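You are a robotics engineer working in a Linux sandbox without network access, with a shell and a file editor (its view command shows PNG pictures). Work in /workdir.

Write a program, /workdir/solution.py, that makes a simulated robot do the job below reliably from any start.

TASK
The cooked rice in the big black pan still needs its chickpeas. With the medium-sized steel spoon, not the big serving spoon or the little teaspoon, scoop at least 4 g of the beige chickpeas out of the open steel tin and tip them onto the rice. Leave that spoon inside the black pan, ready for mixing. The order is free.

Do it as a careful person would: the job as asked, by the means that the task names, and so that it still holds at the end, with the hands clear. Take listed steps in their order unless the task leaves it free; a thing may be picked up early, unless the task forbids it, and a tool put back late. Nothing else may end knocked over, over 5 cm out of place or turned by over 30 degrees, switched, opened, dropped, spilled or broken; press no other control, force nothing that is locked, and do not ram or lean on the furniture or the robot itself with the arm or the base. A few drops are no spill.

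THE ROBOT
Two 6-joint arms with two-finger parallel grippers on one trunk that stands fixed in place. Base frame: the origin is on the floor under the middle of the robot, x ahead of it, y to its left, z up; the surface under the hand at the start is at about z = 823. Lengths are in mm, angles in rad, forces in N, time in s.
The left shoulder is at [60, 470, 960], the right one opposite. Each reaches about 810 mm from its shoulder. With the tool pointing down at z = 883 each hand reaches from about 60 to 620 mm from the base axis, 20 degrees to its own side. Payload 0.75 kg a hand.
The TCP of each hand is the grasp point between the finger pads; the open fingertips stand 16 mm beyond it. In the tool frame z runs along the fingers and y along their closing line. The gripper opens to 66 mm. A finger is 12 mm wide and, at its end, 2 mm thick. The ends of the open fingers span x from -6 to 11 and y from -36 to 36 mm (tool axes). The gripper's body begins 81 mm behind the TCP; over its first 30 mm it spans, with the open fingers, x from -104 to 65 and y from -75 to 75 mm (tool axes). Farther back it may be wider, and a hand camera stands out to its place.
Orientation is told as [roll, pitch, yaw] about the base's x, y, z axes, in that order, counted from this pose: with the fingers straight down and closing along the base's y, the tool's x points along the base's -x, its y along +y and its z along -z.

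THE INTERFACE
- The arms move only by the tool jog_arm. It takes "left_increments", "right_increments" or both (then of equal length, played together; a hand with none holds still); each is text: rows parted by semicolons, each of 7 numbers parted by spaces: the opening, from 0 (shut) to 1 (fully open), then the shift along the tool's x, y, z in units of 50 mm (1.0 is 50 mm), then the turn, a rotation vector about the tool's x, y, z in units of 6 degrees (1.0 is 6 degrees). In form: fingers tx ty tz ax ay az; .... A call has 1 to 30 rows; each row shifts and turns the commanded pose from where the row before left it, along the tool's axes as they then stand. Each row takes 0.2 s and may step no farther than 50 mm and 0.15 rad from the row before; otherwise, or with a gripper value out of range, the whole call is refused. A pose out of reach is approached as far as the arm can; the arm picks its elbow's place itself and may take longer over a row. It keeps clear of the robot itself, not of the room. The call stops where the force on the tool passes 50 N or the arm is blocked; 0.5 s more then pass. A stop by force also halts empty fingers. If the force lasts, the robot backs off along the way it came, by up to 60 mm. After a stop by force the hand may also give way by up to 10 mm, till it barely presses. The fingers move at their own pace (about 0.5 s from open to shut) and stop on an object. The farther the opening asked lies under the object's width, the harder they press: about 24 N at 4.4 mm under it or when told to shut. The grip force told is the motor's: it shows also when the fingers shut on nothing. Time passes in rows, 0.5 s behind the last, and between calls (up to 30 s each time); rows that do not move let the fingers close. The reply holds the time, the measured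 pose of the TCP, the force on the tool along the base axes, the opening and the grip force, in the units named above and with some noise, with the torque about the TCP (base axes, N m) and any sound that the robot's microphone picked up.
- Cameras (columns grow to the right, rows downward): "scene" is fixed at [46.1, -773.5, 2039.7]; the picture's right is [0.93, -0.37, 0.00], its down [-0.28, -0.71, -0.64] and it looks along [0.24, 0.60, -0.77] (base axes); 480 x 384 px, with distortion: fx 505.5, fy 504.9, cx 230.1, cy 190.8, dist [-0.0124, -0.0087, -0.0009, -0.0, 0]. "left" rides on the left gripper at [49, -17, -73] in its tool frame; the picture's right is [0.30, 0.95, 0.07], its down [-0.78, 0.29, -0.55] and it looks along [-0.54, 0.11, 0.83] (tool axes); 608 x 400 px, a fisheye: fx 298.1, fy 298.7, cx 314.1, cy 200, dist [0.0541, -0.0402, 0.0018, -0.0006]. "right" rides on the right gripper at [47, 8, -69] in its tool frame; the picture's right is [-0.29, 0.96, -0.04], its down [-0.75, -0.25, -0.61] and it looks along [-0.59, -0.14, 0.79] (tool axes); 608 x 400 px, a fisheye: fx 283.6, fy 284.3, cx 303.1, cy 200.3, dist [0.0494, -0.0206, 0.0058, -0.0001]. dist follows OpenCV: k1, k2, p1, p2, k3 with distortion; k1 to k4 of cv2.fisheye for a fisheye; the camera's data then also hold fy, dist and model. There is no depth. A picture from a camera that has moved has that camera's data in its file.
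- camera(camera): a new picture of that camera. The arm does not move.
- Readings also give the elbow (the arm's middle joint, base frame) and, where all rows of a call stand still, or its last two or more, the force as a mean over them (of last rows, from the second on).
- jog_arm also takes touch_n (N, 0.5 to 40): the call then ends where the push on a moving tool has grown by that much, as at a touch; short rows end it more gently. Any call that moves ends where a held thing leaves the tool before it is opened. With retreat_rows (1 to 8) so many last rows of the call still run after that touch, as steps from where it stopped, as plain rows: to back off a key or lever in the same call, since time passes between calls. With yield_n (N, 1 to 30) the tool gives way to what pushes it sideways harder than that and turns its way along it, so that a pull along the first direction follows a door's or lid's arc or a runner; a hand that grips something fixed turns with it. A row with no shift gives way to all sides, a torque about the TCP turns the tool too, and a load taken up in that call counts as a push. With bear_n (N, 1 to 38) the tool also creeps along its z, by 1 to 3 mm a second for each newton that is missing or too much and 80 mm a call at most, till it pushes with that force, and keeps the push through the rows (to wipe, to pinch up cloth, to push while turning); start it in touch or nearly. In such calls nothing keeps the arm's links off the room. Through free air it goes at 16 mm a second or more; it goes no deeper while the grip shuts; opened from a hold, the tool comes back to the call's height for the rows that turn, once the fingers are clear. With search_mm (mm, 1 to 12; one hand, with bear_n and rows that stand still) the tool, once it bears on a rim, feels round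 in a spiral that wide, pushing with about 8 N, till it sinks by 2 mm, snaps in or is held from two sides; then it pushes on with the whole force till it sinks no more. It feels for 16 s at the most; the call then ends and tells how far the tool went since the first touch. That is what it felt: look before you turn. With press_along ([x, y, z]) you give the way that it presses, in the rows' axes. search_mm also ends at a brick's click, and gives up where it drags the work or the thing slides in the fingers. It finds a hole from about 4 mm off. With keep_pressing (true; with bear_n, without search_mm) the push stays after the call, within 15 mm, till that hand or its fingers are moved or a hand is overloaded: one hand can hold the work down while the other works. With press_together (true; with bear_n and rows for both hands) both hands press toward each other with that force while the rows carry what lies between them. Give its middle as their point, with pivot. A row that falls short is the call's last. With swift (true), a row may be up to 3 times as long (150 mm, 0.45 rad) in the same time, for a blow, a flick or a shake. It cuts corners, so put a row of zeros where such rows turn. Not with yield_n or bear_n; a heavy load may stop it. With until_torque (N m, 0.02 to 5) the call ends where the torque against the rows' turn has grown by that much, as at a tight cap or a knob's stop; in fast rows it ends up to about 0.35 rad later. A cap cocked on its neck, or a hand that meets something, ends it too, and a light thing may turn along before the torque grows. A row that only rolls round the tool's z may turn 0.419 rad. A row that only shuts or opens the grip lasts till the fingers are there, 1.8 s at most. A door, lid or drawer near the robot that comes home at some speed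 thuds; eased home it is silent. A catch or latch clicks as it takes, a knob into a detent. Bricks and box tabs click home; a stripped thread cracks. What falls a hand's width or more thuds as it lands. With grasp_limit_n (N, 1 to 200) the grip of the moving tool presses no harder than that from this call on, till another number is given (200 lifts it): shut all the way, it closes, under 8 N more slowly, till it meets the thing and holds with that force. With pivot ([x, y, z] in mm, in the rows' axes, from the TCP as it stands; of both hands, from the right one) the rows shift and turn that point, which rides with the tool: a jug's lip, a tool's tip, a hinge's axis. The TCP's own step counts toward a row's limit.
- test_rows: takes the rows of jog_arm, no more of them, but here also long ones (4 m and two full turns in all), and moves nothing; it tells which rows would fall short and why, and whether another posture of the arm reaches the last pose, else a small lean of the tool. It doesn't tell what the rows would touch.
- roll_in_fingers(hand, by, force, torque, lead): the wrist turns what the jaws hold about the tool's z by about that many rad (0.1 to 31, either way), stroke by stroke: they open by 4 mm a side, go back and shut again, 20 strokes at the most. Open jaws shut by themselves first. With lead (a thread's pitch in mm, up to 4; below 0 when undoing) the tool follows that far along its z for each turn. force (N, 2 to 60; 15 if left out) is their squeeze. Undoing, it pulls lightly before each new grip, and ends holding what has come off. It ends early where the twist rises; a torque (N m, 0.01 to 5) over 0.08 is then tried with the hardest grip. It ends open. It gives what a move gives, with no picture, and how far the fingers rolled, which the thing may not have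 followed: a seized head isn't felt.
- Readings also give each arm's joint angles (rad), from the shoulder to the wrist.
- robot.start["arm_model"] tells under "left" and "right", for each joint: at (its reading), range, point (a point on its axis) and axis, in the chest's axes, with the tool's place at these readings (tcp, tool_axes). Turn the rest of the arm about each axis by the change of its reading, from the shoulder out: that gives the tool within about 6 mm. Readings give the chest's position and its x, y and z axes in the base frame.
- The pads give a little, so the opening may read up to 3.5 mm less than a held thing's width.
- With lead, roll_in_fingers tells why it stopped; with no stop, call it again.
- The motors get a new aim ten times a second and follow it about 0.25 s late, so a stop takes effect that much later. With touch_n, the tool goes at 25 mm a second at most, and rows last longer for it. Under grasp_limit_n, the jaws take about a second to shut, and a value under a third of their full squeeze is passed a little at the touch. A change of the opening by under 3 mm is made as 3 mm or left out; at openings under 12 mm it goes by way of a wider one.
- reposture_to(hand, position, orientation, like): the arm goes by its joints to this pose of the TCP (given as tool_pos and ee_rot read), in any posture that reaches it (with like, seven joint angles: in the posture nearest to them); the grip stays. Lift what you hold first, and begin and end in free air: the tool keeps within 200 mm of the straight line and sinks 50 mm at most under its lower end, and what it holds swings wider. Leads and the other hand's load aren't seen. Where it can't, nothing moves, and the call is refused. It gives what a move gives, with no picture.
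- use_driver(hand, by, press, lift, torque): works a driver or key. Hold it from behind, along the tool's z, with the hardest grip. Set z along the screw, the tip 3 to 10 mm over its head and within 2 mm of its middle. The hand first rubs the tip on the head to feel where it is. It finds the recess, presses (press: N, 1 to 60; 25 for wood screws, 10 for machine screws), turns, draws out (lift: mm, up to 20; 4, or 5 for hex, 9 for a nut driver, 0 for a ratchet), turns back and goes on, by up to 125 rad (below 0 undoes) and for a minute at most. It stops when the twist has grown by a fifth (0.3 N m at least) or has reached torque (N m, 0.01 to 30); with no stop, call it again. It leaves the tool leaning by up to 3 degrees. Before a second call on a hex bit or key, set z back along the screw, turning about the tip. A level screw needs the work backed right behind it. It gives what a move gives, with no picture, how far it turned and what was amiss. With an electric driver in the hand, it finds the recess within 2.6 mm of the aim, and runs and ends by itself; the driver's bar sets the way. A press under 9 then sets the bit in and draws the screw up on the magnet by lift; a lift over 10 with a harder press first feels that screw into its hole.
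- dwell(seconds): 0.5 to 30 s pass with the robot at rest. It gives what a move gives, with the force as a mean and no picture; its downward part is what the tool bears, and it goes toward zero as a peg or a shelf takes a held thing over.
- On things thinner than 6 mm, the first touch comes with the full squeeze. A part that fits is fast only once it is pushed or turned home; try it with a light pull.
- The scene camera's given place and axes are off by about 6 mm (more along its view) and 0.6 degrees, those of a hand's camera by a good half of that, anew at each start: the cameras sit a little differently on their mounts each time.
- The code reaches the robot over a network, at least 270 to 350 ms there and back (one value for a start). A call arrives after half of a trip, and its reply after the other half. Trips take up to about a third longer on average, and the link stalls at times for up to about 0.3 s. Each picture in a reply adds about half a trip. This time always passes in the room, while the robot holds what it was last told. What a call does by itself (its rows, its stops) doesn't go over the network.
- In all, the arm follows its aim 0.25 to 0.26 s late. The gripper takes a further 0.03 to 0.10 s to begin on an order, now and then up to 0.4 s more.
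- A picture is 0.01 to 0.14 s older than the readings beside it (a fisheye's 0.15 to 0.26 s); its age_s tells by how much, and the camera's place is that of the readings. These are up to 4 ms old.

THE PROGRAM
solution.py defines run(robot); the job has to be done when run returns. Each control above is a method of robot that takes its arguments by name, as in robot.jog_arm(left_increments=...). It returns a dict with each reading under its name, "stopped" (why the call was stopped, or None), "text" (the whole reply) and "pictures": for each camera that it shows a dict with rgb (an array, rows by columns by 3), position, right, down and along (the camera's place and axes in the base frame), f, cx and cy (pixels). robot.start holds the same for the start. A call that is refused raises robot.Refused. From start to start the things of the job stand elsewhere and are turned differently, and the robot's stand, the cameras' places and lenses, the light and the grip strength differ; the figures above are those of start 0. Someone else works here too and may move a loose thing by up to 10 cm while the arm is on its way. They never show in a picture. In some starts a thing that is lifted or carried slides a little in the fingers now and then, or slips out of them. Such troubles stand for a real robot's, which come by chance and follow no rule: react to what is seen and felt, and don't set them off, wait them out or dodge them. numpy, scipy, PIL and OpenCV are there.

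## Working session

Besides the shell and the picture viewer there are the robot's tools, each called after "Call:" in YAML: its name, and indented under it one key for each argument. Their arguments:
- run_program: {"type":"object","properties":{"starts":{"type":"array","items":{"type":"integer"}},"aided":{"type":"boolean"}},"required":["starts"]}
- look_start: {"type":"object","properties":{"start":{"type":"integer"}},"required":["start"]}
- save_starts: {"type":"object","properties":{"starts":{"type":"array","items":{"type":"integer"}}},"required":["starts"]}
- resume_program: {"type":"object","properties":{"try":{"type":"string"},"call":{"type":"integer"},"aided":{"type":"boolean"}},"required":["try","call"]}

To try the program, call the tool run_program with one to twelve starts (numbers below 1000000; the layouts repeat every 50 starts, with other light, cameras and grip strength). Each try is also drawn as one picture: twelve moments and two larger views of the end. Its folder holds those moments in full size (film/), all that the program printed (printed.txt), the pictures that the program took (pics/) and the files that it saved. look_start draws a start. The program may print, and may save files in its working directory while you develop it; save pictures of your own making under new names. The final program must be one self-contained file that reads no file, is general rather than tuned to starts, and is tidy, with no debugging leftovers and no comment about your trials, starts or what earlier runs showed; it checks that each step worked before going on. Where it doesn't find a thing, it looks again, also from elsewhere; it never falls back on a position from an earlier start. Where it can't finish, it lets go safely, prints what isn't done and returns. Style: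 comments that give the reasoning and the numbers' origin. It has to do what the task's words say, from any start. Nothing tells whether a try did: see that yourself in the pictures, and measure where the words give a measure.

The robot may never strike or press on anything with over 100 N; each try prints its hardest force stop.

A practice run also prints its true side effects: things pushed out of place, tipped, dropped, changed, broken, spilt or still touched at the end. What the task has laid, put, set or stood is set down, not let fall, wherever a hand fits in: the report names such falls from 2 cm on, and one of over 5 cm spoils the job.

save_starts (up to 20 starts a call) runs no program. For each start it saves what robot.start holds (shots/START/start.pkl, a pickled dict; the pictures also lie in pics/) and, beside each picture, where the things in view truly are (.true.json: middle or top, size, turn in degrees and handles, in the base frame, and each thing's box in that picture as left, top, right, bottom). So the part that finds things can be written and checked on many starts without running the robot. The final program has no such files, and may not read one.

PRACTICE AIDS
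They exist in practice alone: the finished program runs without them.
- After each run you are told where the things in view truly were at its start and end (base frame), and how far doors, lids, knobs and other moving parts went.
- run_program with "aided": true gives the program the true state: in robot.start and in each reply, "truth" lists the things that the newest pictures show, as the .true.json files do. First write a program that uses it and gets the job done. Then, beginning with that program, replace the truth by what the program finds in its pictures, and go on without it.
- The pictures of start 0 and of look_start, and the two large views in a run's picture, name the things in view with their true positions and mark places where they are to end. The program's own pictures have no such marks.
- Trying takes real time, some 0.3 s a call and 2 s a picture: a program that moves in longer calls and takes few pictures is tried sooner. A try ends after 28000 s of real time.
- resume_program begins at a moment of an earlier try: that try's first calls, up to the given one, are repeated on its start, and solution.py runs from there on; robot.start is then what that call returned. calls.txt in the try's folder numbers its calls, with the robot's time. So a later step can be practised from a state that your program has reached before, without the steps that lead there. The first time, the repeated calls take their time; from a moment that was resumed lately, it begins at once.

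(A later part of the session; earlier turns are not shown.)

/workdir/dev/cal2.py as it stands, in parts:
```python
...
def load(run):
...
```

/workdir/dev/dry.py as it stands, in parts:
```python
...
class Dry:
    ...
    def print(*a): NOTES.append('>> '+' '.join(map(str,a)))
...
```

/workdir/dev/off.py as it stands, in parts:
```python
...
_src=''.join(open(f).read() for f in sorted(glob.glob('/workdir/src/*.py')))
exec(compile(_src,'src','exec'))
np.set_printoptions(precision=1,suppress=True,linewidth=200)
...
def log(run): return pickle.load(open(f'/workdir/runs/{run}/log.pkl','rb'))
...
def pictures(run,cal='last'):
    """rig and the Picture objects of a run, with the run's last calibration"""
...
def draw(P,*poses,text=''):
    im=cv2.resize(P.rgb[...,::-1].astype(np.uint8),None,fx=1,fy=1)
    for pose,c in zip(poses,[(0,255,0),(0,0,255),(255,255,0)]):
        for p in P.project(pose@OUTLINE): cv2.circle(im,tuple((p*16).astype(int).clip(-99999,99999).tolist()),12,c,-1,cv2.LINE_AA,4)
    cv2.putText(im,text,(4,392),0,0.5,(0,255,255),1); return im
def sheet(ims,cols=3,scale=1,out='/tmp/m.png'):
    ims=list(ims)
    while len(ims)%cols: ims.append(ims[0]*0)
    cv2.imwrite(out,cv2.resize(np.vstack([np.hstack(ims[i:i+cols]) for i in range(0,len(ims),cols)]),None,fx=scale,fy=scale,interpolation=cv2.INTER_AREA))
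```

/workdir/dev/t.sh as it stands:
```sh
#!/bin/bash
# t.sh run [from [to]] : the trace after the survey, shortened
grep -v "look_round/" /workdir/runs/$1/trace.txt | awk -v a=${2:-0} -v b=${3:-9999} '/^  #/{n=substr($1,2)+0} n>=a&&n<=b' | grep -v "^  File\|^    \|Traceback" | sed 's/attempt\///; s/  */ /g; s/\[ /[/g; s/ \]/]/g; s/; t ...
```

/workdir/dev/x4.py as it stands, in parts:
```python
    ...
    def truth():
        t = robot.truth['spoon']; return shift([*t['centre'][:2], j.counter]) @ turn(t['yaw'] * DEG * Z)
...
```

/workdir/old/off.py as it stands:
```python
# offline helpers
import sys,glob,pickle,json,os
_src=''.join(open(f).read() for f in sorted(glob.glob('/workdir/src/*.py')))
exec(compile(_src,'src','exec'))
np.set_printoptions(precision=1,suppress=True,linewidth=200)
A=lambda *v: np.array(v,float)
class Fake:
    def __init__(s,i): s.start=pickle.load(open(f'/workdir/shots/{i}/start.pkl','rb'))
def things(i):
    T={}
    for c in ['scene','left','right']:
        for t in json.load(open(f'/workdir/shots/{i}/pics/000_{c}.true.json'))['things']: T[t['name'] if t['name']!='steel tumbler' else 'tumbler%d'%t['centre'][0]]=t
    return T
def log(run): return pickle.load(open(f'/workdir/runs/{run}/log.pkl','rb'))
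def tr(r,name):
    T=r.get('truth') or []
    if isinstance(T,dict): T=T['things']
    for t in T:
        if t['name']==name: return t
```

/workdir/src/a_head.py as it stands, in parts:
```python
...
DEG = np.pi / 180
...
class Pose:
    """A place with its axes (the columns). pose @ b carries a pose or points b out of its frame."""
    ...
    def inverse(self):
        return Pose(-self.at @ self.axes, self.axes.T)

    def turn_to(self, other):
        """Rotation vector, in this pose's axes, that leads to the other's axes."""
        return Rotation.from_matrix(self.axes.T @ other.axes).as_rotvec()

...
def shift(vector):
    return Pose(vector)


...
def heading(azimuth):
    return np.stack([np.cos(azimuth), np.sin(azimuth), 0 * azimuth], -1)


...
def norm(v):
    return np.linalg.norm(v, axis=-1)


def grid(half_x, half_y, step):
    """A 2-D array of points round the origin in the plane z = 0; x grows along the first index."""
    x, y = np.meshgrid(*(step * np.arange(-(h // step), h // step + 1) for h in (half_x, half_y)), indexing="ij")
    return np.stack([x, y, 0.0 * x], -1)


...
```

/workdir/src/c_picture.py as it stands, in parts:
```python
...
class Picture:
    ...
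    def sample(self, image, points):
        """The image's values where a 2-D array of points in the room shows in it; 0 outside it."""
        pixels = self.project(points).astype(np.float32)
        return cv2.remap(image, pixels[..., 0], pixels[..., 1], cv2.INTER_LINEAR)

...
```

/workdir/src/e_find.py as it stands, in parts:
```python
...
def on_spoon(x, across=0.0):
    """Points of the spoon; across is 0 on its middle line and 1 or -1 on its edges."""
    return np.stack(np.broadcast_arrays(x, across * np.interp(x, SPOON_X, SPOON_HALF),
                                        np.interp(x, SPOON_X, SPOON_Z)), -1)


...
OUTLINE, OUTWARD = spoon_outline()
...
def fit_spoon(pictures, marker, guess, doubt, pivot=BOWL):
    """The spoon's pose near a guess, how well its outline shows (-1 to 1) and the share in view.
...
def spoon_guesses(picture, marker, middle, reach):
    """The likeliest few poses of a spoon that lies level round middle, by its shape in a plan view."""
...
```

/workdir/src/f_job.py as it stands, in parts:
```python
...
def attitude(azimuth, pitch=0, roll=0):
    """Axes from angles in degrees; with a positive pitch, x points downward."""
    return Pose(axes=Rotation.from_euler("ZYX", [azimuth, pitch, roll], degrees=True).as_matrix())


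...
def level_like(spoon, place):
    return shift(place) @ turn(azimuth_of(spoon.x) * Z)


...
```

```bash
cd /workdir && dev/t.sh 047_start133 | grep -v "free_hands\|park\|cam \|^counter" | sed 's/array//g' | cut -c1-200; dev/t.sh 047_start62 | grep -B6 -A3 STOP | cut -c1-200
```

```text
spot (([504. , -189.2, 816.9]), ([-167.1, 0.9, 1.7])) 0.65 1.0 [0.54, 0.54]
frame shift [-1. 2. -1.]
 #51 t134 R pick_up/look_from_both_sides/swing p[444.2 -110.9 966.3] err[-1.8 -0.7 -0.8] op66.0/20.4 F[-15 -14 -3]
 #53 t137 R pick_up/look_from_both_sides/swing p[484.3 -284.4 965.9] err[-1.8 1.2 -1.2] op66.0/20.4 F[20 10 3]
sides 2 [-0.1 -0.2 -0.7] [0.4 -0. -1.] 0.94
hold right [0. 0. 180.]
 #55 t140 R pick_up/swing p[486.1 -193.3 964.8] err[0.6 -0.9 -2.3] op66.0/20.4 F[-20 -13 -7]
 #56 t143 R pick_up/move p[485.3 -193.7 886.4] err[-0.3 -0.8 -0.7] op66.0/40.4 F[4 2 7] | c[-18.1 0.6 61.4] h[-44.8 1. 61.4] y-168 t0
close [-1.9 -0.6 0.] [0. -0. 0.3] 0.59
 #58 t146 R pick_up/move p[486.4 -191.1 836.9] err[-1. 1.2 -0.2] op66.0/28.4 F[4 3 6] | c[-16.5 -2.3 11.9] h[-43.1 -2. 11.8] y-168 t0
close [0.1 -1.6 0.] [0. -0. 2.3] 0.31
>> Trouble: the spoon is no longer where it was.
spot (([671.9, -290.8, 815.7]), ([97.4, -0.3, -28.])) 0.54 1.0 [0.49, 0.49]
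spot (([607.8, 184.1, 816.5]), ([46. , 0.5, 21.4])) 0.25 1.0 [0.25, 0.25]
spot (([422.4, 233.5, 858.6]), ([-171.1, 0.6, -0.])) 0.13 1.0 [0.11, 0.12]
>> Trouble: the spoon is not in view.
spot (([504.2, -189.2, 816.8]), ([-167.7, 0.8, 0.7])) 0.6 1.0 [0.53, 0.53]
spot (([594.5, 393.1, 817.6]), ([131.6, 1.5, -5.5])) 0.27 1.0 [0.22, 0.25]
spot (([426.4, 232.9, 857.4]), ([-171.6, -0.6, 0.])) 0.12 1.0 [0.1, 0.11]
>> Trouble: the spoon is not in view.
spot (([504.5, -190.1, 816.6]), ([-167.1, 0.6, 4.2])) 0.61 1.0 [0.54, 0.54]
spot (([561.1, 135.9, 817.]), ([-138.2, 0.9, 17.4])) 0.29 1.0 [0.24, 0.25]
spot (([409.9, 291.4, 857.5]), ([91. , 0.5, 0.])) 0.14 1.0 [0.13, 0.14]
>> Trouble: the spoon is not in view.
spot (([672. , -291. , 815.5]), ([97.5, -0.5, -29.5])) 0.54 1.0 [0.52, 0.52]
spot (([573. , 450.1, 817.8]), ([149. , 1.7, -12.8])) 0.25 0.9705882 [0.22, 0.24]
spot (([435.3, 251. , 858.8]), ([-138.9, 0.8, 0.])) 0.12 1.0 [0.11, 0.11]
>> Trouble: the spoon is not in view.
spot (([504.5, -189.1, 817.2]), ([-167.4, 1.1, 0.3])) 0.69 1.0 [0.54, 0.54]
 #183 t451 R pick_up/look_from_both_sides/swing p[446. -110.1 966.9] err[-0.9 -0.4 -0.5] op66.0/19.8 F[-17 -16 -4]
 #185 t454 R pick_up/look_from_both_sides/swing p[485.4 -284.2 967.5] err[-0.5 1.2 0.1] op66.0/19.8 F[20 9 3]
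sides 2 [0.7 0.2 -1.4] [-0.5 -0.5 -0.9] 0.95
hold right [0. 0. 180.]
 #187 t457 R pick_up/swing p[485.8 -192.7 966.1] err[-0.9 1.7 -1.3] op66.0/19.8 F[-20 -14 -6]
 #188 t459 R pick_up/move p[484.7 -192.6 887.] err[-1.2 1.3 -0.4] op66.0/39.8 F[4 3 6] | c[-19.2 -1.3 61.7] h[-45.9 -0.8 61.4] y-168 t0
close [0.8 2.2 0.] [0. -0. -4.1] 0.41
 #190 t462 R pick_up/move p[484.2 -193.3 837.4] err[-0.5 1.3 0.1] op66.0/27.8 F[4 2 6] | c[-19.3 0.8 12.2] h[-45.8 3.4 11.8] y-168 t0
close [3. -2.5 0.] [0. -0. 4.5] 0.54
 #192 t464 R pick_up/shut_on_spoon/grip p[483.9 -193.5 837.2] op66.0/4.0 F[5 4 5] | c[-19.2 -2. 10.9] h[-45.3 -2.2 10.5] y-174 t4
 #193 t467 R pick_up/move p[482.5 -193.6 966.9] err[-0.5 1.1 -0.5] op66.0/4.2 F[-4 -1 -9] | c[-18.7 -1.4 9.6] h[-45.4 -1. 9.2] y-169 t2
meeting [-30. 30. 0.] [-0. 10. 25.] 217
 #194 t472 R take_like_a_pen/offer/swing p[451.5 -153.7 995.] err[-0.3 0.5 -1.9] op66.0/4.0 F[18 12 3] | c[-21.3 1.9 10.2] h[-47.1 1.9 10.] y-86 t16
 #195 t477 R take_like_a_pen/offer/swing p[419. -117.2 1035.] err[-0.9 1.3 -0.7] op66.0/4.0 F[17 11 5] | c[-22.6 0.4 10.9] h[-49.1 0.1 10.5] y0 t30
 #196 t484 L take_like_a_pen/take_over/swing p[401.8 -25. 1039.2] err[0.2 0.9 0.9] op44.0/4.0 F[-16 14 0] | c[14.9 -3.2 87.5] h[-10.5 2.5 93.3] y0 t30
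 #197 t487 L take_like_a_pen/take_over/move p[381.6 -101.5 1032.] err[-0.5 1.8 -0.] op44.0/4.0 F[-16 18 0] | c[15.8 -1.9 8.2] h[-9.6 3.7 14.] y0 t30
 #198 t488 L take_like_a_pen/take_over/move p[382.5 -104. 1030.7] err[0.4 -0.7 -1.3] op44.0/4.0 F[-17 19 0] | c[14.4 -0.9 5.8] h[-11. 4.9 11.7] y0 t30
 #199 t489 L take_over/shut_on_spoon/grip p[382.7 -104.2 1032.] op1.6/3.6 F[-13 14 1] | c[14.4 -3.2 6.8] h[-11.1 -0.3 11.9] y-2 t11
 #200 t491 R take_over/let_go/grip p[418.9 -117.7 1034.2] op1.4/43.6 F[7 4 -3] | c[-23.1 1.8 12.8] h[-49.6 0.7 12.9] y-2 t12
 #201 t493 R take_over/let_go/move p[431.1 -151.5 1105.2] err[-0.4 -0.2 -0.4] op1.6/43.6 F[-21 -10 -13] | c[-22.6 1.6 92.5] h[-49. 1.3 92.2] y-1 t12
review [-1.7 -1.1 0.] [0. 0. 2.4] 0.86 0.78
 #203 t499 R take_like_a_pen/take_over/swing p[272.4 -238.1 1082.9] err[0.4 0. -0.3] op1.6/43.6 F[1 2 6]
 #204 t503 R take_like_a_pen/take_over/swing p[255.2 -108.8 1035.5] err[-0.1 -0.2 0.6] op1.6/43.6 F[0 1 5]
 #205 t506 R take_like_a_pen/take_over/move p[335.2 -110.3 1033.] err[-0. 0.5 0.8] op1.6/43.6 F[-4 -12 1] | c[2.4 5. 59.1] h[3.8 0.7 33.] y2 t12
 #206 t508 R take_over/shut_on_spoon/grip p[335.4 -109.3 1032.7] op1.6/1.6 F[-5 -11 0] | c[3.3 3.5 58.9] h[4.8 0.2 32.8] y2 t12
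 #207 t510 L take_over/let_go/grip p[382.8 -104.4 1032.6] op44.4/1.6 F[-3 3 -1] | c[14.4 -4.6 6.8] h[-10.7 -0.8 13.8] y3 t12
 #208 t513 L take_over/let_go/move p[403.1 -25. 1041.2] err[0.9 2. 2.3] op44.4/1.6 F[17 -16 -3] | c[14.1 -7.2 89.1] h[-11. -3.4 96.1] y3 t12
 #209 t517 L watch/swing p[328.5 109. 1097.1] err[0.3 2.5 1.3] op65.6/1.6 F[16 -11 4]
 #210 t522 L watch/swing p[291.8 345.3 1144.7] err[0.4 2.3 0.3] op65.6/1.6 F[10 -7 9]
way [433. -22. 816.] -25 (-12, 42, 76)
 #211 t526 R scoop/hover_over_tin/swing p[335.8 -63.9 1081.5] err[-0.3 0.4 0.6] op65.6/1.6 F[-2 0 -7] | c[1.2 4.3 60.] h[4. 0.5 33.3] y33 t55
 #212 t528 R scoop/hover_over_tin/move p[356.5 -55.3 1070.] err[-0.1 -0.6 -1.9] op65.6/1.6 F[-8 -15 -9] | c[1.3 3.9 59.8] h[3.9 -0. 33.6] y36 t65
tin seen [0. -1.5 0.]
steel 0.84 3.0
way [433. -23.5 816.] -25 (-12, 42, 76)
way [403.5 218.8 857.] -12 (0, 30, 50)
 #214 t532 R scoop/move p[379.4 -47.1 1016.5] err[1.7 -1.4 9.9] op65.6/1.6 F[8 13 5] | c[1.3 3.5 60.] h[3.9 0.7 34.1] y39 t75
 #215 t537 R scoop/move p[353.9 -57. 950.9] err[0.1 0.1 0.4] op65.6/1.6 F[6 15 -5] | c[0.1 3.4 59.4] h[3.2 -0.5 33.8] y30 t44
 #216 t543 R scoop/move p[309.2 -75.4 926.3] err[-0.2 2.3 1.] op65.6/1.6 F[-1 -8 8] | c[-0.6 3.5 60.] h[2.2 -0.6 34.1] y30 t2
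 #217 t546 R scoop/move p[290.1 -85.5 990.6] err[-0.8 0.8 0.1] op65.6/1.6 F[2 11 -11] | c[-2.5 2.5 59.2] h[1.7 -1.2 33.7] y32 t2
way [403.5 218.8 857.] -12 (0, 30, 50)
 #218 t550 R pour/move p[305.1 98.9 1021.4] err[1.1 -0.5 -0.] op65.6/1.6 F[-6 -16 3] | c[-4.3 2.7 61.2] h[2.2 -0.8 36.7] y64 t2
pan seen [0. 0. 0.]
way [403.5 218.8 857.] -12 (0, 30, 50)
 #220 t555 R pour/move p[334.6 136.1 997.7] err[1. -0.4 -2.1] op65.6/1.6 F[-8 -25 -5] | c[-8.1 3.7 59.7] h[0.9 -0.3 36.] y80 t52
 #221 t562 R pour/move p[322. 122.5 997.5] err[35.4 45. -50.5] op65.6/1.6 F[5 20 -2] | c[-5.1 3.7 62.] h[2.2 -0.4 36.5] y68 t40
 #222 t564 R pour/move p[286.3 76.9 1048.5] err[-0.3 -0.5 0.4] op65.6/1.6 F[7 17 -2] | c[-7.3 3.4 61.] h[1. -0.6 35.9] y73 t37
>> About 6.8 g of chickpeas show on the rice.
meeting [-30. -30. 0.] [55. 35. -0.] 114
 #224 t568 R pass_to_left/offer/swing p[367.1 198.1 1012.4] err[0.3 -1.3 -1.6] op65.6/0.0 F[-5 -19 -5] STOP stopped in row 10 (right hand): the held thing left the tool
>> Trouble: the right arm stopped: stopped in row 10 (right hand): the held thing left the tool
spot (([671.5, -291. , 815.5]), ([97.5, -0.5, -27.8])) 0.54 1.0 [0.47, 0.47]
spot (([532.7, 115.6, 814.4]), ([-159.2, -1.6, 18.1])) 0.42 1.0 [0.32, 0.34]
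spot (([420.1, 255.8, 857.6]), ([114.8, 0.6, -0.])) 0.13 1.0 [0.12, 0.13]
>> Trouble: the spoon is not in view.
spot (([672.2, -290.5, 815.4]), ([97.1, -0.6, -31.5])) 0.53 1.0 [0.48, 0.51]
spot (([178.1, 344.6, 816.5]), ([-90.8, 0.5, 2.7])) 0.44 0.93014705 [0.29, 0.3]
spot (([488.1, 295.2, 858.9]), ([14.2, 1.8, -0.])) 0.14 1.0 [0.14, 0.14]
>> Trouble: the spoon is not in view.
>> Not done: the spoon has not been laid in the pan.
CPU 161.41251666
close [-2.7 -0. -0.] [-0. -0. -0.1] 0.88
 #58 t142 R pick_up/move p[468.6 -292.3 844.2] err[-0.8 -3.3 0.1] op66.0/28.4 F[3 1 6] | c[-12.1 1.3 12.2] h[-38.5 1.4 13.1] y98 t0
 #59 t143 R pick_up/move p[468.9 -287.8 844.6] err[-0.5 1.2 0.6] op66.0/28.4 F[-14 -7 2] | c[-16.5 0.4 12.6] h[-42.8 0.6 13.5] y98 t0
 #60 cam right pick_up/look
close [0.8 -0.2 -0.] [0. -0. -0.3] 0.93
 #61 t145 R pick_up/shut_on_spoon/grip p[468.7 -287.4 844.6] op66.0/5.6 F[-4 -2 3] | c[-17. 0.5 12.6] h[-43.3 0.6 13.5] y99 t1
 #62 t147 R pick_up/move p[466.9 -287.9 895.9] err[1. 1.2 -78.1] op66.0/0.0 F[6 3 2] | c[-21. 2.1 64.] h[-47.3 2.4 64.] y98 t17 STOP stopped in row 6 (right hand): the held thing left the tool
>> Trouble: the right arm stopped: stopped in row 6 (right hand): the held thing left the tool
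 #64 t149 L free_hands/grip p[234.3 478.8 1122.3] op66.0/0.0 F[-1 2 -5]
 #65 t152 L free_hands/move p[233. 473.6 1202.6] err[-0.7 -0.1 0.4] op66.0/0.0 F[-7 1 -12]
```

```bash
cd /workdir && cat > /tmp/v.py <<'E'
exec(open('/workdir/dev/off.py').read())
rig,P=pictures('047_start133')
print([(p.n,p.arm.side[0]) for p in P])
R=[p for p in P if p.arm.side=='right' and 60<p.n<90 and 'look_round' in p.tag]
Lf=[p for p in P if p.arm.side=='left' and p.n>224]
sheet([draw(p,text=f'{p.n}') for p in R[:3]+[p for p in P if p.n in(59,)]+Lf[1:3]],2,1)
E
python /tmp/v.py; ls runs/047_start133/film | tail -4
```

```text
[(5, 'l'), (7, 'l'), (9, 'l'), (11, 'l'), (13, 'l'), (15, 'l'), (17, 'l'), (19, 'l'), (21, 'l'), (23, 'l'), (26, 'r'), (28, 'r'), (30, 'r'), (32, 'r'), (34, 'r'), (36, 'r'), (38, 'r'), (40, 'r'), (42, 'r'), (44, 'r'), (46, 'r'), (48, 'r'), (50, 'r'), (52, 'r'), (54, 'r'), (57, 'r'), (59, 'r'), (68, 'l'), (70, 'l'), (72, 'l'), (74, 'l'), (77, 'r'), (79, 'r'), (81, 'r'), (83, 'r'), (85, 'r'), (94, 'l'), (96, 'l'), (98, 'l'), (100, 'l'), (103, 'r'), (105, 'r'), (107, 'r'), (109, 'r'), (111, 'r'), (120, 'l'), (122, 'l'), (124, 'l'), (126, 'l'), (129, 'r'), (131, 'r'), (133, 'r'), (135, 'r'), (144, 'l'), (146, 'l'), (148, 'l'), (150, 'l'), (153, 'r'), (155, 'r'), (157, 'r'), (159, 'r'), (161, 'r'), (169, 'l'), (171, 'l'), (174, 'r'), (176, 'r'), (178, 'r'), (180, 'r'), (182, 'r'), (184, 'r'), (186, 'r'), (189, 'r'), (191, 'r'), (202, 'r'), (213, 'r'), (219, 'l'), (223, 'l'), (235, 'l'), (237, 'l'), (239, 'l'), (241, 'l'), (244, 'r'), (246, 'r'), (248, 'r'), (250, 'r'), (259, 'l'), (261, 'l'), (263, 'l'), (266, 'r'), (268, 'r'), (270, 'r'), (272, 'r'), (274, 'r')]
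08_358s.png
09_451s.png
10_562s.png
11_702s.png
```

View /tmp/m.png

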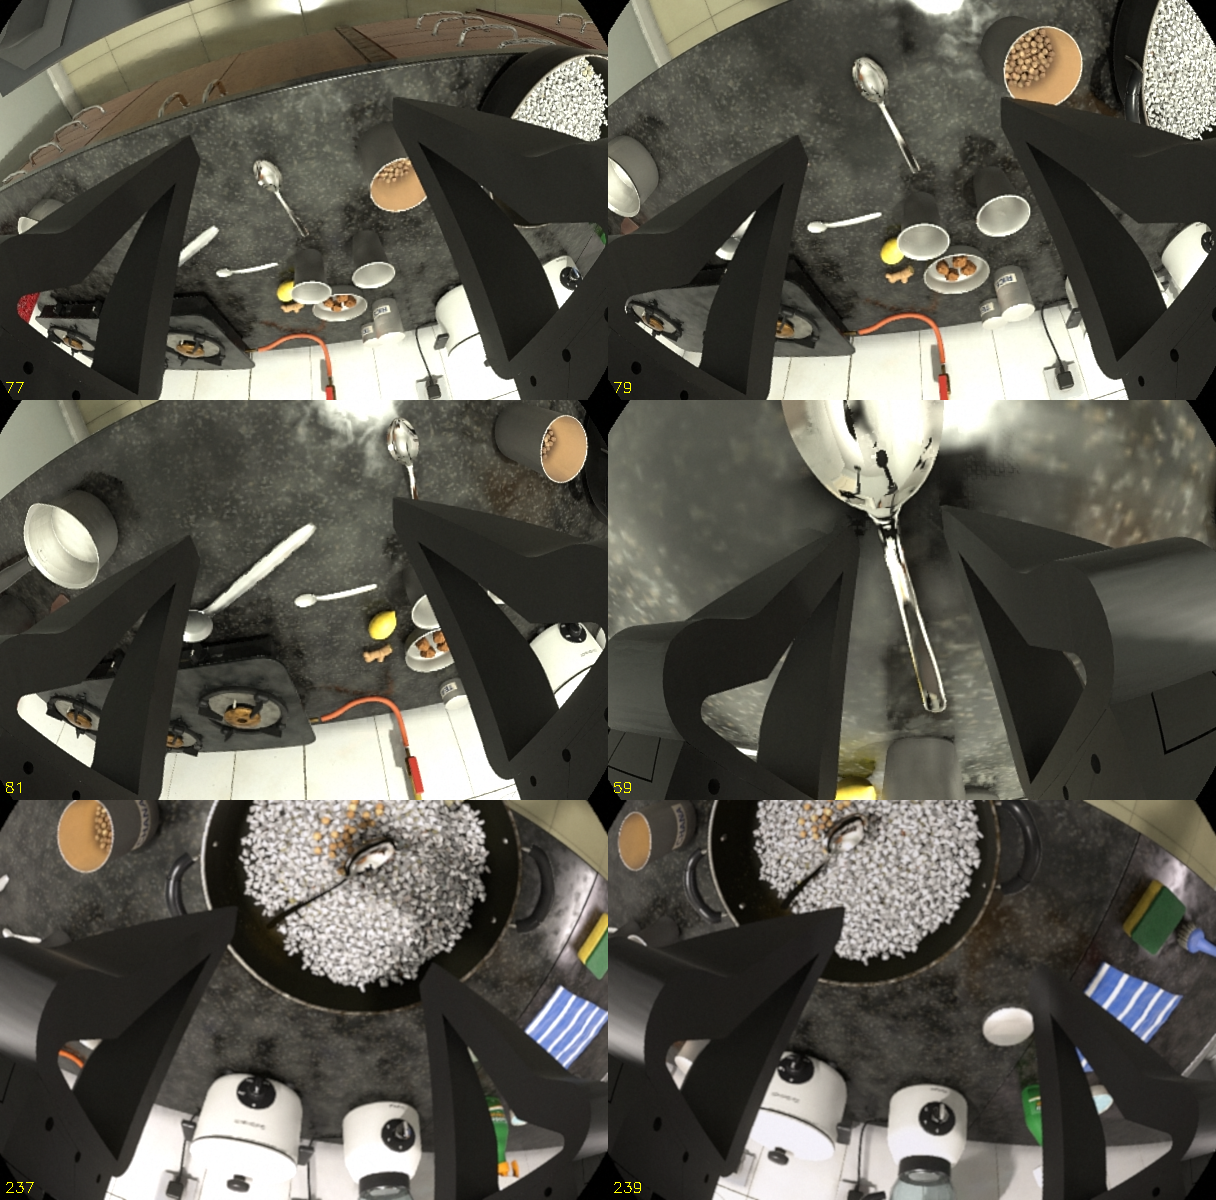

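```bash
cd /workdir && ls -d runs/0[34]*/log.pkl | wc -l; df -h /workdir /tmp | tail -2; cat > dev/sv.py <<'E'
# sv.py part : candidates of every recorded survey with per-point, per-picture contrasts, for several markers
exec(open('/workdir/dev/off.py').read())
def note(*a): pass
def closed(k):
    K=cv2.getStructuringElement(cv2.MORPH_ELLIPSE,(k,k))
    return lambda p: cv2.morphologyEx(p.light,cv2.MORPH_CLOSE,K)
runs=sorted(f.split('/')[-2] for f in glob.glob('/workdir/runs/*/log.pkl') if f.split('/')[-2][:3] in ('030','031','033','038','041','042','045','046','047'))
out=[]
for run in runs[int(sys.argv[1])::2]:
    rig,P=pictures(run); L=log(run); st=[e['state'] for e in L if e.get('state')][-1]['job']
    if 'dev_shift' not in st: continue
    d=np.array(st['dev_shift'][1]); counter=st['counter']; groups=[]
    for p in P:
        if p.arm.side=='right' and 'look_round' in p.tag and p.tool.z[2]<-0.8:
            if groups and p.n-groups[-1][-1].n<=12: groups[-1].append(p)
            else: groups.append([p])
    for g in groups:
        t=g[-1].truth['spoon']; c=d+t['centre']
        fits=[fit_spoon(g,brightness,q,(6,4,0,12,2,3)) for p in g for q in spoon_guesses(p,brightness,[440,-260,counter],300)]
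        keep=[]
        for f in sorted(fits,key=lambda f:-f[1]*f[2]):
            if all(norm(f[0].at-k[0].at)>12 or f[0].x@k[0].x<0.95 for k in keep): keep.append(f)
        for pose,con,share in keep[:6]:
            true=norm((pose.at-c)[:2])<12 and pose.x@heading(np.float64(t['yaw']*DEG))>0.98
            offs=np.arange(-5,5.1,0.5)
            pts=pose@(OUTLINE[None]+offs[:,None,None]*OUTWARD[None])
            out.append(dict(run=run,n=g[0].n,true=true,near=norm((pose.at-c)[:2])<60,con=con,share=share,at=pose.at,axes=pose.axes,tilt=t['tilt'],
                seen=np.array([p.sample(p.clear,pose@OUTLINE[None])[0] for p in g]),prof=np.array([p.sample(p.light,pts) for p in g]),dist=[norm(p.pose.at-pose.at) for p in g]))
    pickle.dump(out,open(f'/tmp/sv{sys.argv[1]}.pkl','wb'))
E
export OMP_NUM_THREADS=1; time (python dev/sv.py 0 & python dev/sv.py 1; wait)
```

```text
83
/dev/vda        252G  6.8G   75G   9% /
/dev/vda        252G  6.8G   75G   9% /
Still running in the background as job /tmp/bash_jobs.1000/d3e807287eb2 (pid 12768).
```

```bash
J=/tmp/bash_jobs.1000/d3e807287eb2; for i in $(seq 1 110); do [ -f $J/rc ] && break; sleep 5; done; cat $J/rc; tail -5 $J/stdout $J/stderr; ls -la /tmp/sv*.pkl
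```

```text
0
-rw-r--r-- 1 agent agent 14444671 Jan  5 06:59 /tmp/sv0.pkl
-rw-r--r-- 1 agent agent 14808574 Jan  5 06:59 /tmp/sv1.pkl
tail: option used in invalid context -- 5
```

```bash
cd /workdir && cp /tmp/sv[01].pkl dev/ && cat > dev/sv2.py <<'E'
exec(open('/workdir/dev/off.py').read())
D=pickle.load(open('/workdir/dev/sv0.pkl','rb'))+pickle.load(open('/workdir/dev/sv1.pkl','rb'))
S={}
for c in D: S.setdefault((c['run'],c['n']),[]).append(c)
print(len(S),'surveys; without the true one:',[k for k,v in S.items() if not any(c['true'] for c in v)])
x=OUTLINE[:,0]; side=np.sign(OUTWARD[:,1]); end=np.arange(len(x))>=len(x)-6
def con(c,i=2,o=2,soft=0.4,edge=False):
    p=c['prof']; ins=p[:,10-int(2*i)] if not edge else p[:,10-int(2*i):11].max(1)
    return np.tanh((ins-p[:,10+int(2*o)])/soft)
def mean(c,k): return (k*c['seen']).sum(0)/np.maximum(c['seen'].sum(0),1)
def best(c,k): return np.where(c['seen'].max(0)>0.5,np.where(c['seen']>0.5,k,-1).max(0),0)
parts=[(x>35)&(side>0)&~end,(x>35)&(side<0)&~end,(x<=35)&(x>-30)&~end,(x<=-30)]
halves=[(x>35),(x<=35)]
M={'now':lambda c:mean(c,con(c)).mean(),
 'roll<22':lambda c:mean(c,con(c)).mean()*(c['axes'][2,2]>np.cos(22*DEG)),
 'edge':lambda c:mean(c,con(c,edge=True)).mean(),
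 'max':lambda c:best(c,con(c)).mean(),
 'bestpic':lambda c:(con(c)*c['seen']).mean(1).max(),
 'minparts':lambda c:min(mean(c,con(c))[p].mean() for p in parts),
 'minhalves':lambda c:min(mean(c,con(c))[p].mean() for p in halves),
 'meanhalves':lambda c:np.mean([mean(c,con(c))[p].mean() for p in halves]),
 'bowl':lambda c:mean(c,con(c))[halves[0]].mean(),
 'geo':lambda c:np.prod([max(mean(c,con(c))[p].mean(),0) for p in parts])**0.25,
 'geohalves':lambda c:np.prod([max(mean(c,con(c))[p].mean(),0) for p in halves])**0.5,
 'q25':lambda c:np.percentile(mean(c,con(c)),25),
 'q33':lambda c:np.percentile(mean(c,con(c)),33),
 'lowhalf':lambda c:np.sort(mean(c,con(c)))[:34].mean(),
 'lowhalfmax':lambda c:np.sort(best(c,con(c)))[:34].mean(),
 'lowhalf edge':lambda c:np.sort(mean(c,con(c,edge=True)))[:34].mean(),
 'soft.2':lambda c:mean(c,con(c,soft=0.2)).mean(),
}
np.set_printoptions(precision=2)
for n,f in M.items():
    T=[max(f(c) for c in v if c['true']) for v in S.values() if any(c['true'] for c in v)]
    F=[f(c) for c in D if not c['near']]; N=[f(c) for c in D if c['near'] and not c['true']]
    print(f'{n:13}',np.sort(T)[:8],'false',np.sort(F)[-4:],'near',np.sort(N)[-2:])
E
python dev/sv2.py
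```

```text
118 surveys; without the true one: [('047_start133', 244), ('047_start133', 266)]
now           [0.51 0.52 0.53 0.56 0.61 0.62 0.65 0.67] false [0.62 0.63 0.63 0.64] near [0.52 0.58]
roll<22       [0.51 0.52 0.53 0.56 0.61 0.62 0.65 0.67] false [0.59 0.59 0.59 0.6 ] near [0.52 0.58]
edge          [0.54 0.55 0.56 0.59 0.7  0.71 0.71 0.74] false [0.64 0.65 0.65 0.65] near [0.56 0.61]
max           [0.71 0.72 0.74 0.8  0.82 0.88 0.91 0.92] false [0.79 0.8  0.8  0.81] near [0.81 0.82]
bestpic       [0.55 0.57 0.58 0.6  0.65 0.72 0.74 0.74] false [0.65 0.65 0.65 0.67] near [0.61 0.61]
minparts      [0.21 0.21 0.24 0.25 0.27 0.29 0.29 0.3 ] false [0.36 0.4  0.42 0.44] near [0.14 0.14]
minhalves     [0.29 0.33 0.36 0.41 0.42 0.42 0.43 0.45] false [0.44 0.46 0.48 0.49] near [0.26 0.29]
meanhalves    [0.53 0.55 0.56 0.61 0.61 0.62 0.62 0.62] false [0.52 0.52 0.52 0.53] near [0.44 0.47]
bowl          [0.29 0.33 0.36 0.41 0.42 0.42 0.43 0.47] false [0.5  0.58 0.59 0.6 ] near [0.26 0.29]
geo           [0.49 0.49 0.54 0.54 0.54 0.56 0.56 0.57] false [0.48 0.52 0.53 0.53] near [0.31 0.33]
geohalves     [0.53 0.53 0.54 0.55 0.56 0.58 0.59 0.61] false [0.49 0.49 0.5  0.51] near [0.39 0.4 ]
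q25           [0.24 0.25 0.27 0.3  0.42 0.46 0.51 0.53] false [0.39 0.4  0.43 0.44] near [0.2 0.2]
q33           [0.4  0.4  0.41 0.41 0.53 0.56 0.6  0.6 ] false [0.51 0.51 0.51 0.52] near [0.38 0.39]
lowhalf       [0.17 0.2  0.21 0.27 0.35 0.37 0.44 0.47] false [0.3  0.31 0.32 0.35] near [0.2  0.21]
lowhalfmax    [0.45 0.47 0.49 0.62 0.66 0.78 0.83 0.84] false [0.59 0.61 0.61 0.65] near [0.63 0.64]
lowhalf edge  [0.25 0.25 0.26 0.32 0.5  0.5  0.52 0.53] false [0.33 0.33 0.33 0.36] near [0.26 0.27]
soft.2        [0.58 0.59 0.61 0.65 0.67 0.69 0.7  0.73] false [0.72 0.72 0.72 0.73] near [0.61 0.62]
```

```bash
cd /workdir && cat >> dev/sv2.py <<'E'
print('----')
def line(c): 
    k=con(c); return f"{c['run']} {c['n']} con{c['con']:.2f} t{c['tilt']} at{c['at'][:2].round()} roll{np.degrees(np.arcsin(c['axes'][2,1])):.0f} bowl{mean(c,k)[halves[0]].mean():.2f} handle{mean(c,k)[halves[1]].mean():.2f} ends{mean(c,k)[-6:-3].mean():.2f},{mean(c,k)[-3:].mean():.2f} pics{(k*c['seen']).mean(1)} seen{c['seen'].mean(1)}"
T=sorted([max((c for c in v if c['true']),key=lambda c:c['con']) for v in S.values() if any(c['true'] for c in v)],key=M['geohalves'])
for c in T[:12]: print(line(c))
F=sorted([c for c in D if not c['true']],key=M['geohalves'])[::-1]
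print()
for c in F[:8]: print(line(c))
ims=[]
for c in [T[i] for i in (0,1,2,4,5,6)]+F[:2]:
    rig,P=pictures(c['run']); g=[p for p in P if c['n']<=p.n<=c['n']+12 and 'look_round' in p.tag and p.tool.z[2]<-0.8]; S_=Pose(c['at'],c['axes'])
    g=sorted(g,key=lambda p:-p.sample(p.clear,S_@OUTLINE[None]).mean())[:3]
    for p in g:
        im=cv2.cvtColor(p.sample(p.rgb,S_@(grid(115,35,0.5)+10*Z)).transpose(1,0,2).astype(np.uint8),cv2.COLOR_RGB2BGR); cv2.putText(im,f"{c['run']} {p.n} {c['true']}",(2,12),0,0.4,(0,255,255),1); ims.append(im)
sheet(ims,3)
E
python dev/sv2.py | sed -n '/----/,$p'
```

```text
----
033_start19 135 con0.70 t14 at[ 480. -311.] roll-16 bowl0.29 handle0.94 ends0.84,0.50 pics[0.34 0.58 0.74 0.68] seen[0.45 1.   1.   0.76]
042_start74 100 con0.50 t0 at[392. -47.] roll-7 bowl0.61 handle0.46 ends0.61,0.85 pics[0.22 0.43 0.28 0.37 0.55] seen[0.65 1.   0.3  0.76 0.91]
047_start133 77 con0.49 t0 at[ 505. -195.] roll11 bowl0.64 handle0.45 ends0.37,0.46 pics[0.59 0.6  0.26 0.46 0.  ] seen[1.   1.   0.51 1.   0.  ]
047_start133 153 con0.52 t0 at[ 505. -194.] roll7 bowl0.68 handle0.45 ends0.32,0.79 pics[0.56 0.57 0.23 0.44 0.  ] seen[1.   1.   0.32 1.   0.  ]
031_start6 32 con0.74 t0 at[ 401. -222.] roll-9 bowl0.33 handle0.95 ends0.91,0.16 pics[0.71 0.05 0.72 0.78 0.66 0.39 0.6  0.18] seen[0.82 0.22 1.   1.   1.   0.49 0.62 0.22]
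033_start19 102 con0.73 t14 at[ 477. -310.] roll-13 bowl0.36 handle0.93 ends0.79,0.51 pics[0.76 0.93 0.49 0.74 0.37] seen[1.  1.  1.  1.  0.4]
042_start74 71 con0.55 t0 at[394. -49.] roll-6 bowl0.76 handle0.46 ends0.34,0.81 pics[0.34 0.56 0.49 0.27 0.58] seen[0.52 1.   0.54 0.69 1.  ]
042_start73 171 con0.63 t17 at[ 446. -190.] roll6 bowl0.51 handle0.72 ends0.63,0.66 pics[0.78 0.23 0.71 0.34] seen[1.   1.   0.82 0.34]
033_start19 71 con0.73 t14 at[ 480. -311.] roll-13 bowl0.41 handle0.91 ends0.84,0.57 pics[0.74 0.72 0.64 0.7  0.54] seen[1.   0.83 1.   1.   0.56]
047_start133 129 con0.61 t0 at[ 505. -190.] roll4 bowl0.63 handle0.61 ends0.52,0.95 pics[0.72 0.36 0.56 0.  ] seen[1.   0.59 1.   0.  ]
047_start133 103 con0.60 t0 at[ 504. -189.] roll1 bowl0.63 handle0.60 ends0.66,0.56 pics[0.64 0.65 0.37 0.61 0.  ] seen[1.   1.   0.57 1.   0.  ]
033_start19 198 con0.75 t14 at[ 477. -311.] roll-10 bowl0.42 handle0.93 ends0.84,0.84 pics[0.78 0.94 0.45 0.73 0.35] seen[1.   1.   0.84 1.   0.49]

031_start14 32 con0.50 t0 at[ 614. -474.] roll25 bowl0.43 handle0.61 ends-0.10,0.42 pics[0.51 0.   0.18 0.   0.   0.44 0.49 0.54] seen[1.   0.   0.37 0.   0.   0.75 0.86 1.  ]
042_start72 32 con0.48 t0 at[ 579. -515.] roll11 bowl0.50 handle0.49 ends0.01,0.51 pics[0.49 0.   0.14 0.   0.   0.25 0.36 0.49] seen[1.   0.   0.23 0.   0.   0.5  0.72 1.  ]
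031_start14 32 con0.47 t0 at[ 602. -472.] roll-11 bowl0.46 handle0.52 ends0.11,0.41 pics[0.56 0.   0.19 0.   0.   0.38 0.4  0.48] seen[1.   0.   0.46 0.   0.   0.76 0.85 1.  ]
047_start105 32 con0.48 t0 at[ 698. -402.] roll35 bowl0.37 handle0.64 ends-0.01,-0.10 pics[0.58 0.   0.   0.26 0.06 0.5  0.6  0.56] seen[1.   0.   0.   0.41 0.18 1.   1.   1.  ]
041_start37 104 con0.48 t4 at[ 668. -391.] roll11 bowl0.43 handle0.53 ends0.15,0.87 pics[0.39 0.16 0.43 0.55 0.51] seen[0.75 0.41 1.   1.   1.  ]
042_start55 32 con0.46 t0 at[ 696. -403.] roll33 bowl0.37 handle0.62 ends-0.01,-0.13 pics[0.57 0.   0.   0.52 0.18 0.48 0.55 0.56] seen[1.   0.   0.   0.75 0.38 1.   1.   1.  ]
042_start55 71 con0.46 t0 at[ 696. -403.] roll35 bowl0.37 handle0.62 ends-0.01,-0.04 pics[0.56 0.23 0.5  0.54 0.55] seen[0.82 0.42 1.   1.   1.  ]
033_start19 169 con0.45 t14 at[ 628. -368.] roll6 bowl0.48 handle0.48 ends-0.04,0.90 pics[0.43 0.33 0.44 0.47 0.47] seen[0.93 0.63 1.   1.   0.95]
```

View /tmp/m.png

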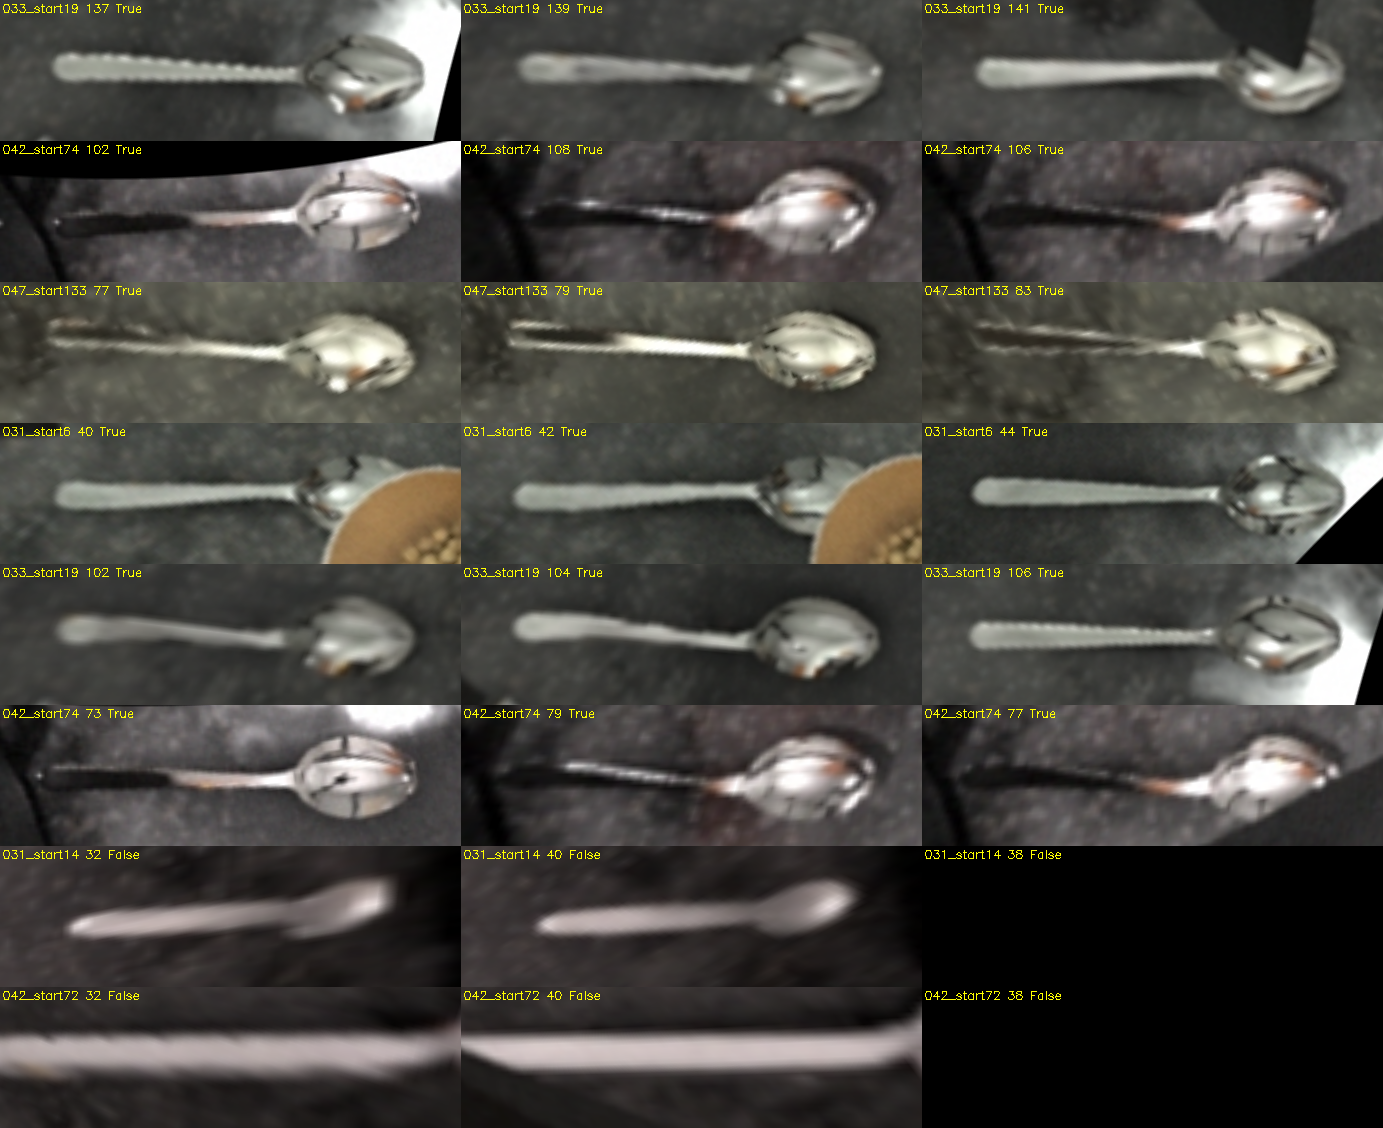

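```bash
cd /workdir && cat > dev/sv3.py <<'E'
# refit stored survey candidates and close looks with other contribution functions
exec(open('/workdir/dev/off.py').read().replace("exec(compile(_src,","exec(compile(_src.replace('np.tanh((inside - outside) / 0.4) @ weight','G(np.tanh((inside - outside) / 0.4)) @ weight'),"))
def note(*a): pass
V={'t':lambda t:t,'half':lambda t:np.maximum(t,-0.5*t),'clip':lambda t:np.maximum(t,0),'abs':np.abs}
D=pickle.load(open(f'/workdir/dev/sv{sys.argv[1]}.pkl','rb')); out=[]; close=[]; rng=np.random.default_rng(0)
for run in dict.fromkeys(c['run'] for c in D):
    rig,P=pictures(run); L=log(run); st=[e['state'] for e in L if e.get('state')][-1]['job']; d=np.array(st['dev_shift'][1]); counter=st['counter']
    for c in [c for c in D if c['run']==run]:
        g=[p for p in P if p.arm.side=='right' and c['n']<=p.n<=c['n']+20 and 'look_round' in p.tag and p.tool.z[2]<-0.8]
        for v,G in V.items():
            pose,con,share=fit_spoon(g,brightness,level_like(Pose(c['at'],c['axes']),[*c['at'][:2],counter]),(6,4,0,8,2,3))
            pts=pose@(OUTLINE[None]+np.array([-2,2])[:,None,None]*OUTWARD[None]); pr=np.array([p.sample(p.light,pts) for p in g])
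            t=g[-1].truth['spoon']
            out.append(dict(c,v=v,con=con,share=share,err=norm((pose.at-d-t['centre'])[:2]),prof=None,t=np.tanh((pr[:,0]-pr[:,1])/0.4),seen=np.array([p.sample(p.clear,pose@OUTLINE[None])[0] for p in g])))
    first=None
    for p in P:
        if 'look_round' in p.tag: first=p.truth['spoon']
        if p.tag.endswith('pick_up/look') and p.arm.side=='right':
            t=p.truth['spoon']; moved=norm(np.subtract(t['centre'],first['centre']))>10; t=first
            roll=t['tilt']*(1 if t['tilt']>15 else -1 if t['tilt']>12 else 0)
            T=shift([*(d+t['centre'])[:2],counter])@attitude(t['yaw'])@shift([0,0.157*roll,0])@attitude(0,0,roll)
            guess=T@shift(rng.normal(size=3)*[1.5,1,0])
            for v,G in V.items():
                f,con,_=fit_spoon([p],brightness,guess,(3,2,0,0,0,1.5))
                close.append(dict(run=run,n=p.n,v=v,moved=moved,con=con,waist=T.inverse@f@on_spoon(22)-on_spoon(22),yaw=T.turn_to(f)[2]/DEG))
pickle.dump((out,close),open(f'/workdir/dev/sv3_{sys.argv[1]}.pkl','wb'))
E
export OMP_NUM_THREADS=1; time (python dev/sv3.py 0 & python dev/sv3.py 1; wait)
```

```text
real	7m0.869s
user	13m26.668s
sys	0m8.620s
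```

```bash
cd /workdir && cat > dev/sv4.py <<'E'
exec(open('/workdir/dev/off.py').read())
a,b=[pickle.load(open(f'/workdir/dev/sv3_{i}.pkl','rb')) for i in (0,1)]; D=a[0]+b[0]; C=a[1]+b[1]
np.set_printoptions(precision=2)
x=OUTLINE[:,0]
def mean(c,k): return (k*c['seen']).sum(0)/np.maximum(c['seen'].sum(0),1)
V={'t':lambda t:t,'half':lambda t:np.maximum(t,-0.5*t),'clip':lambda t:np.maximum(t,0),'abs':np.abs}
def geo(k,parts): return np.prod([max(k[p].mean(),0) for p in parts])**(1/len(parts))
for v,G in V.items():
    print('==',v)
    M={'con':lambda c:c['con']*c['share'],'geo2':lambda c:geo(mean(c,G(c['t'])),[x>35,x<=35]),'geo3':lambda c:geo(mean(c,G(c['t'])),[x>35,(x<=35)&(x>-90),x<-90])}
    S={}
    for c in D:
        if c['v']==v: S.setdefault((c['run'],c['n']),[]).append(c)
    for n,f in M.items():
        T=[max((c for c in s if c['true']),key=f) for s in S.values() if any(c['true'] for c in s)]
        print(f'{n:5}',np.sort([f(c) for c in T])[:7],'false',np.sort([f(c) for c in D if c['v']==v and not c['true'] and c['err']>12])[-4:],'err',np.sort([c['err'] for c in T])[-3:])
    K=[c for c in C if c['v']==v and not c['moved']]
    print('close',len(K),'con',np.sort([c['con'] for c in K])[:7],'moved',np.sort([c['con'] for c in C if c['v']==v and c['moved']])[-6:])
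    print('   y',np.sort([abs(c['waist'][1]) for c in K])[-5:],round(np.std([c['waist'][1] for c in K]),2),'x',np.sort([abs(c['waist'][0]) for c in K])[-3:],'yaw',np.sort([abs(c['yaw']) for c in K])[-5:])
E
python dev/sv4.py
```

```text
== t
con   [0.5  0.51 0.52 0.52 0.6  0.61 0.65] false [0.57 0.57 0.58 0.58] err [5.8  5.85 6.11]
geo2  [0.53 0.53 0.54 0.55 0.55 0.56 0.6 ] false [0.49 0.49 0.5  0.51] err [5.8  5.85 6.11]
geo3  [0.46 0.46 0.48 0.56 0.57 0.62 0.62] false [0.56 0.56 0.56 0.57] err [5.8  5.85 6.11]
close 207 con [0.33 0.33 0.35 0.39 0.4  0.4  0.41] moved [0.15 0.17 0.21 0.22 0.23 0.33]
   y [2.79 3.   3.04 3.24 4.15] 1.18 x [5.17 5.3  5.39] yaw [2.41 2.5  2.83 4.08 4.38]
== half
con   [0.62 0.7  0.7  0.7  0.73 0.74 0.75] false [0.62 0.62 0.63 0.63] err [4.41 5.33 5.61]
geo2  [0.62 0.67 0.7  0.71 0.73 0.73 0.74] false [0.54 0.55 0.55 0.56] err [4.41 5.33 5.61]
geo3  [0.55 0.62 0.63 0.7  0.71 0.72 0.73] false [0.64 0.64 0.64 0.65] err [4.41 5.33 5.61]
close 207 con [0.59 0.63 0.67 0.69 0.69 0.7  0.71] moved [0.32 0.37 0.38 0.38 0.44 0.47]
   y [2.59 2.82 2.9  3.01 3.09] 1.07 x [5.03 5.09 6.54] yaw [1.34 1.34 1.59 1.74 2.4 ]
== clip
con   [0.58 0.61 0.66 0.67 0.68 0.7  0.73] false [0.6  0.6  0.6  0.61] err [4.37 4.88 5.49]
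geo2  [0.59 0.63 0.65 0.66 0.68 0.69 0.69] false [0.52 0.52 0.52 0.54] err [4.37 4.88 5.49]
geo3  [0.47 0.59 0.6  0.68 0.69 0.69 0.69] false [0.6  0.61 0.61 0.61] err [4.37 4.88 5.49]
close 207 con [0.53 0.56 0.59 0.59 0.6  0.62 0.62] moved [0.27 0.28 0.32 0.34 0.34 0.39]
   y [2.84 2.89 2.98 3.   3.14] 1.11 x [5.04 5.06 6.53] yaw [1.34 1.41 1.46 1.67 4.44]
== abs
con   [0.76 0.76 0.77 0.77 0.78 0.8  0.8 ] false [0.65 0.65 0.66 0.67] err [4.15 4.4  5.56]
geo2  [0.71 0.76 0.77 0.77 0.78 0.78 0.78] false [0.59 0.59 0.61 0.64] err [4.15 4.4  5.56]
geo3  [0.63 0.69 0.7  0.71 0.71 0.71 0.74] false [0.67 0.67 0.68 0.69] err [4.15 4.4  5.56]
close 207 con [0.74 0.77 0.78 0.79 0.79 0.81 0.81] moved [0.36 0.43 0.44 0.49 0.49 0.58]
   y [2.55 2.61 3.01 3.07 3.09] 0.99 x [5.28 5.98 6.54] yaw [1.33 1.4  1.41 1.45 1.59]
```

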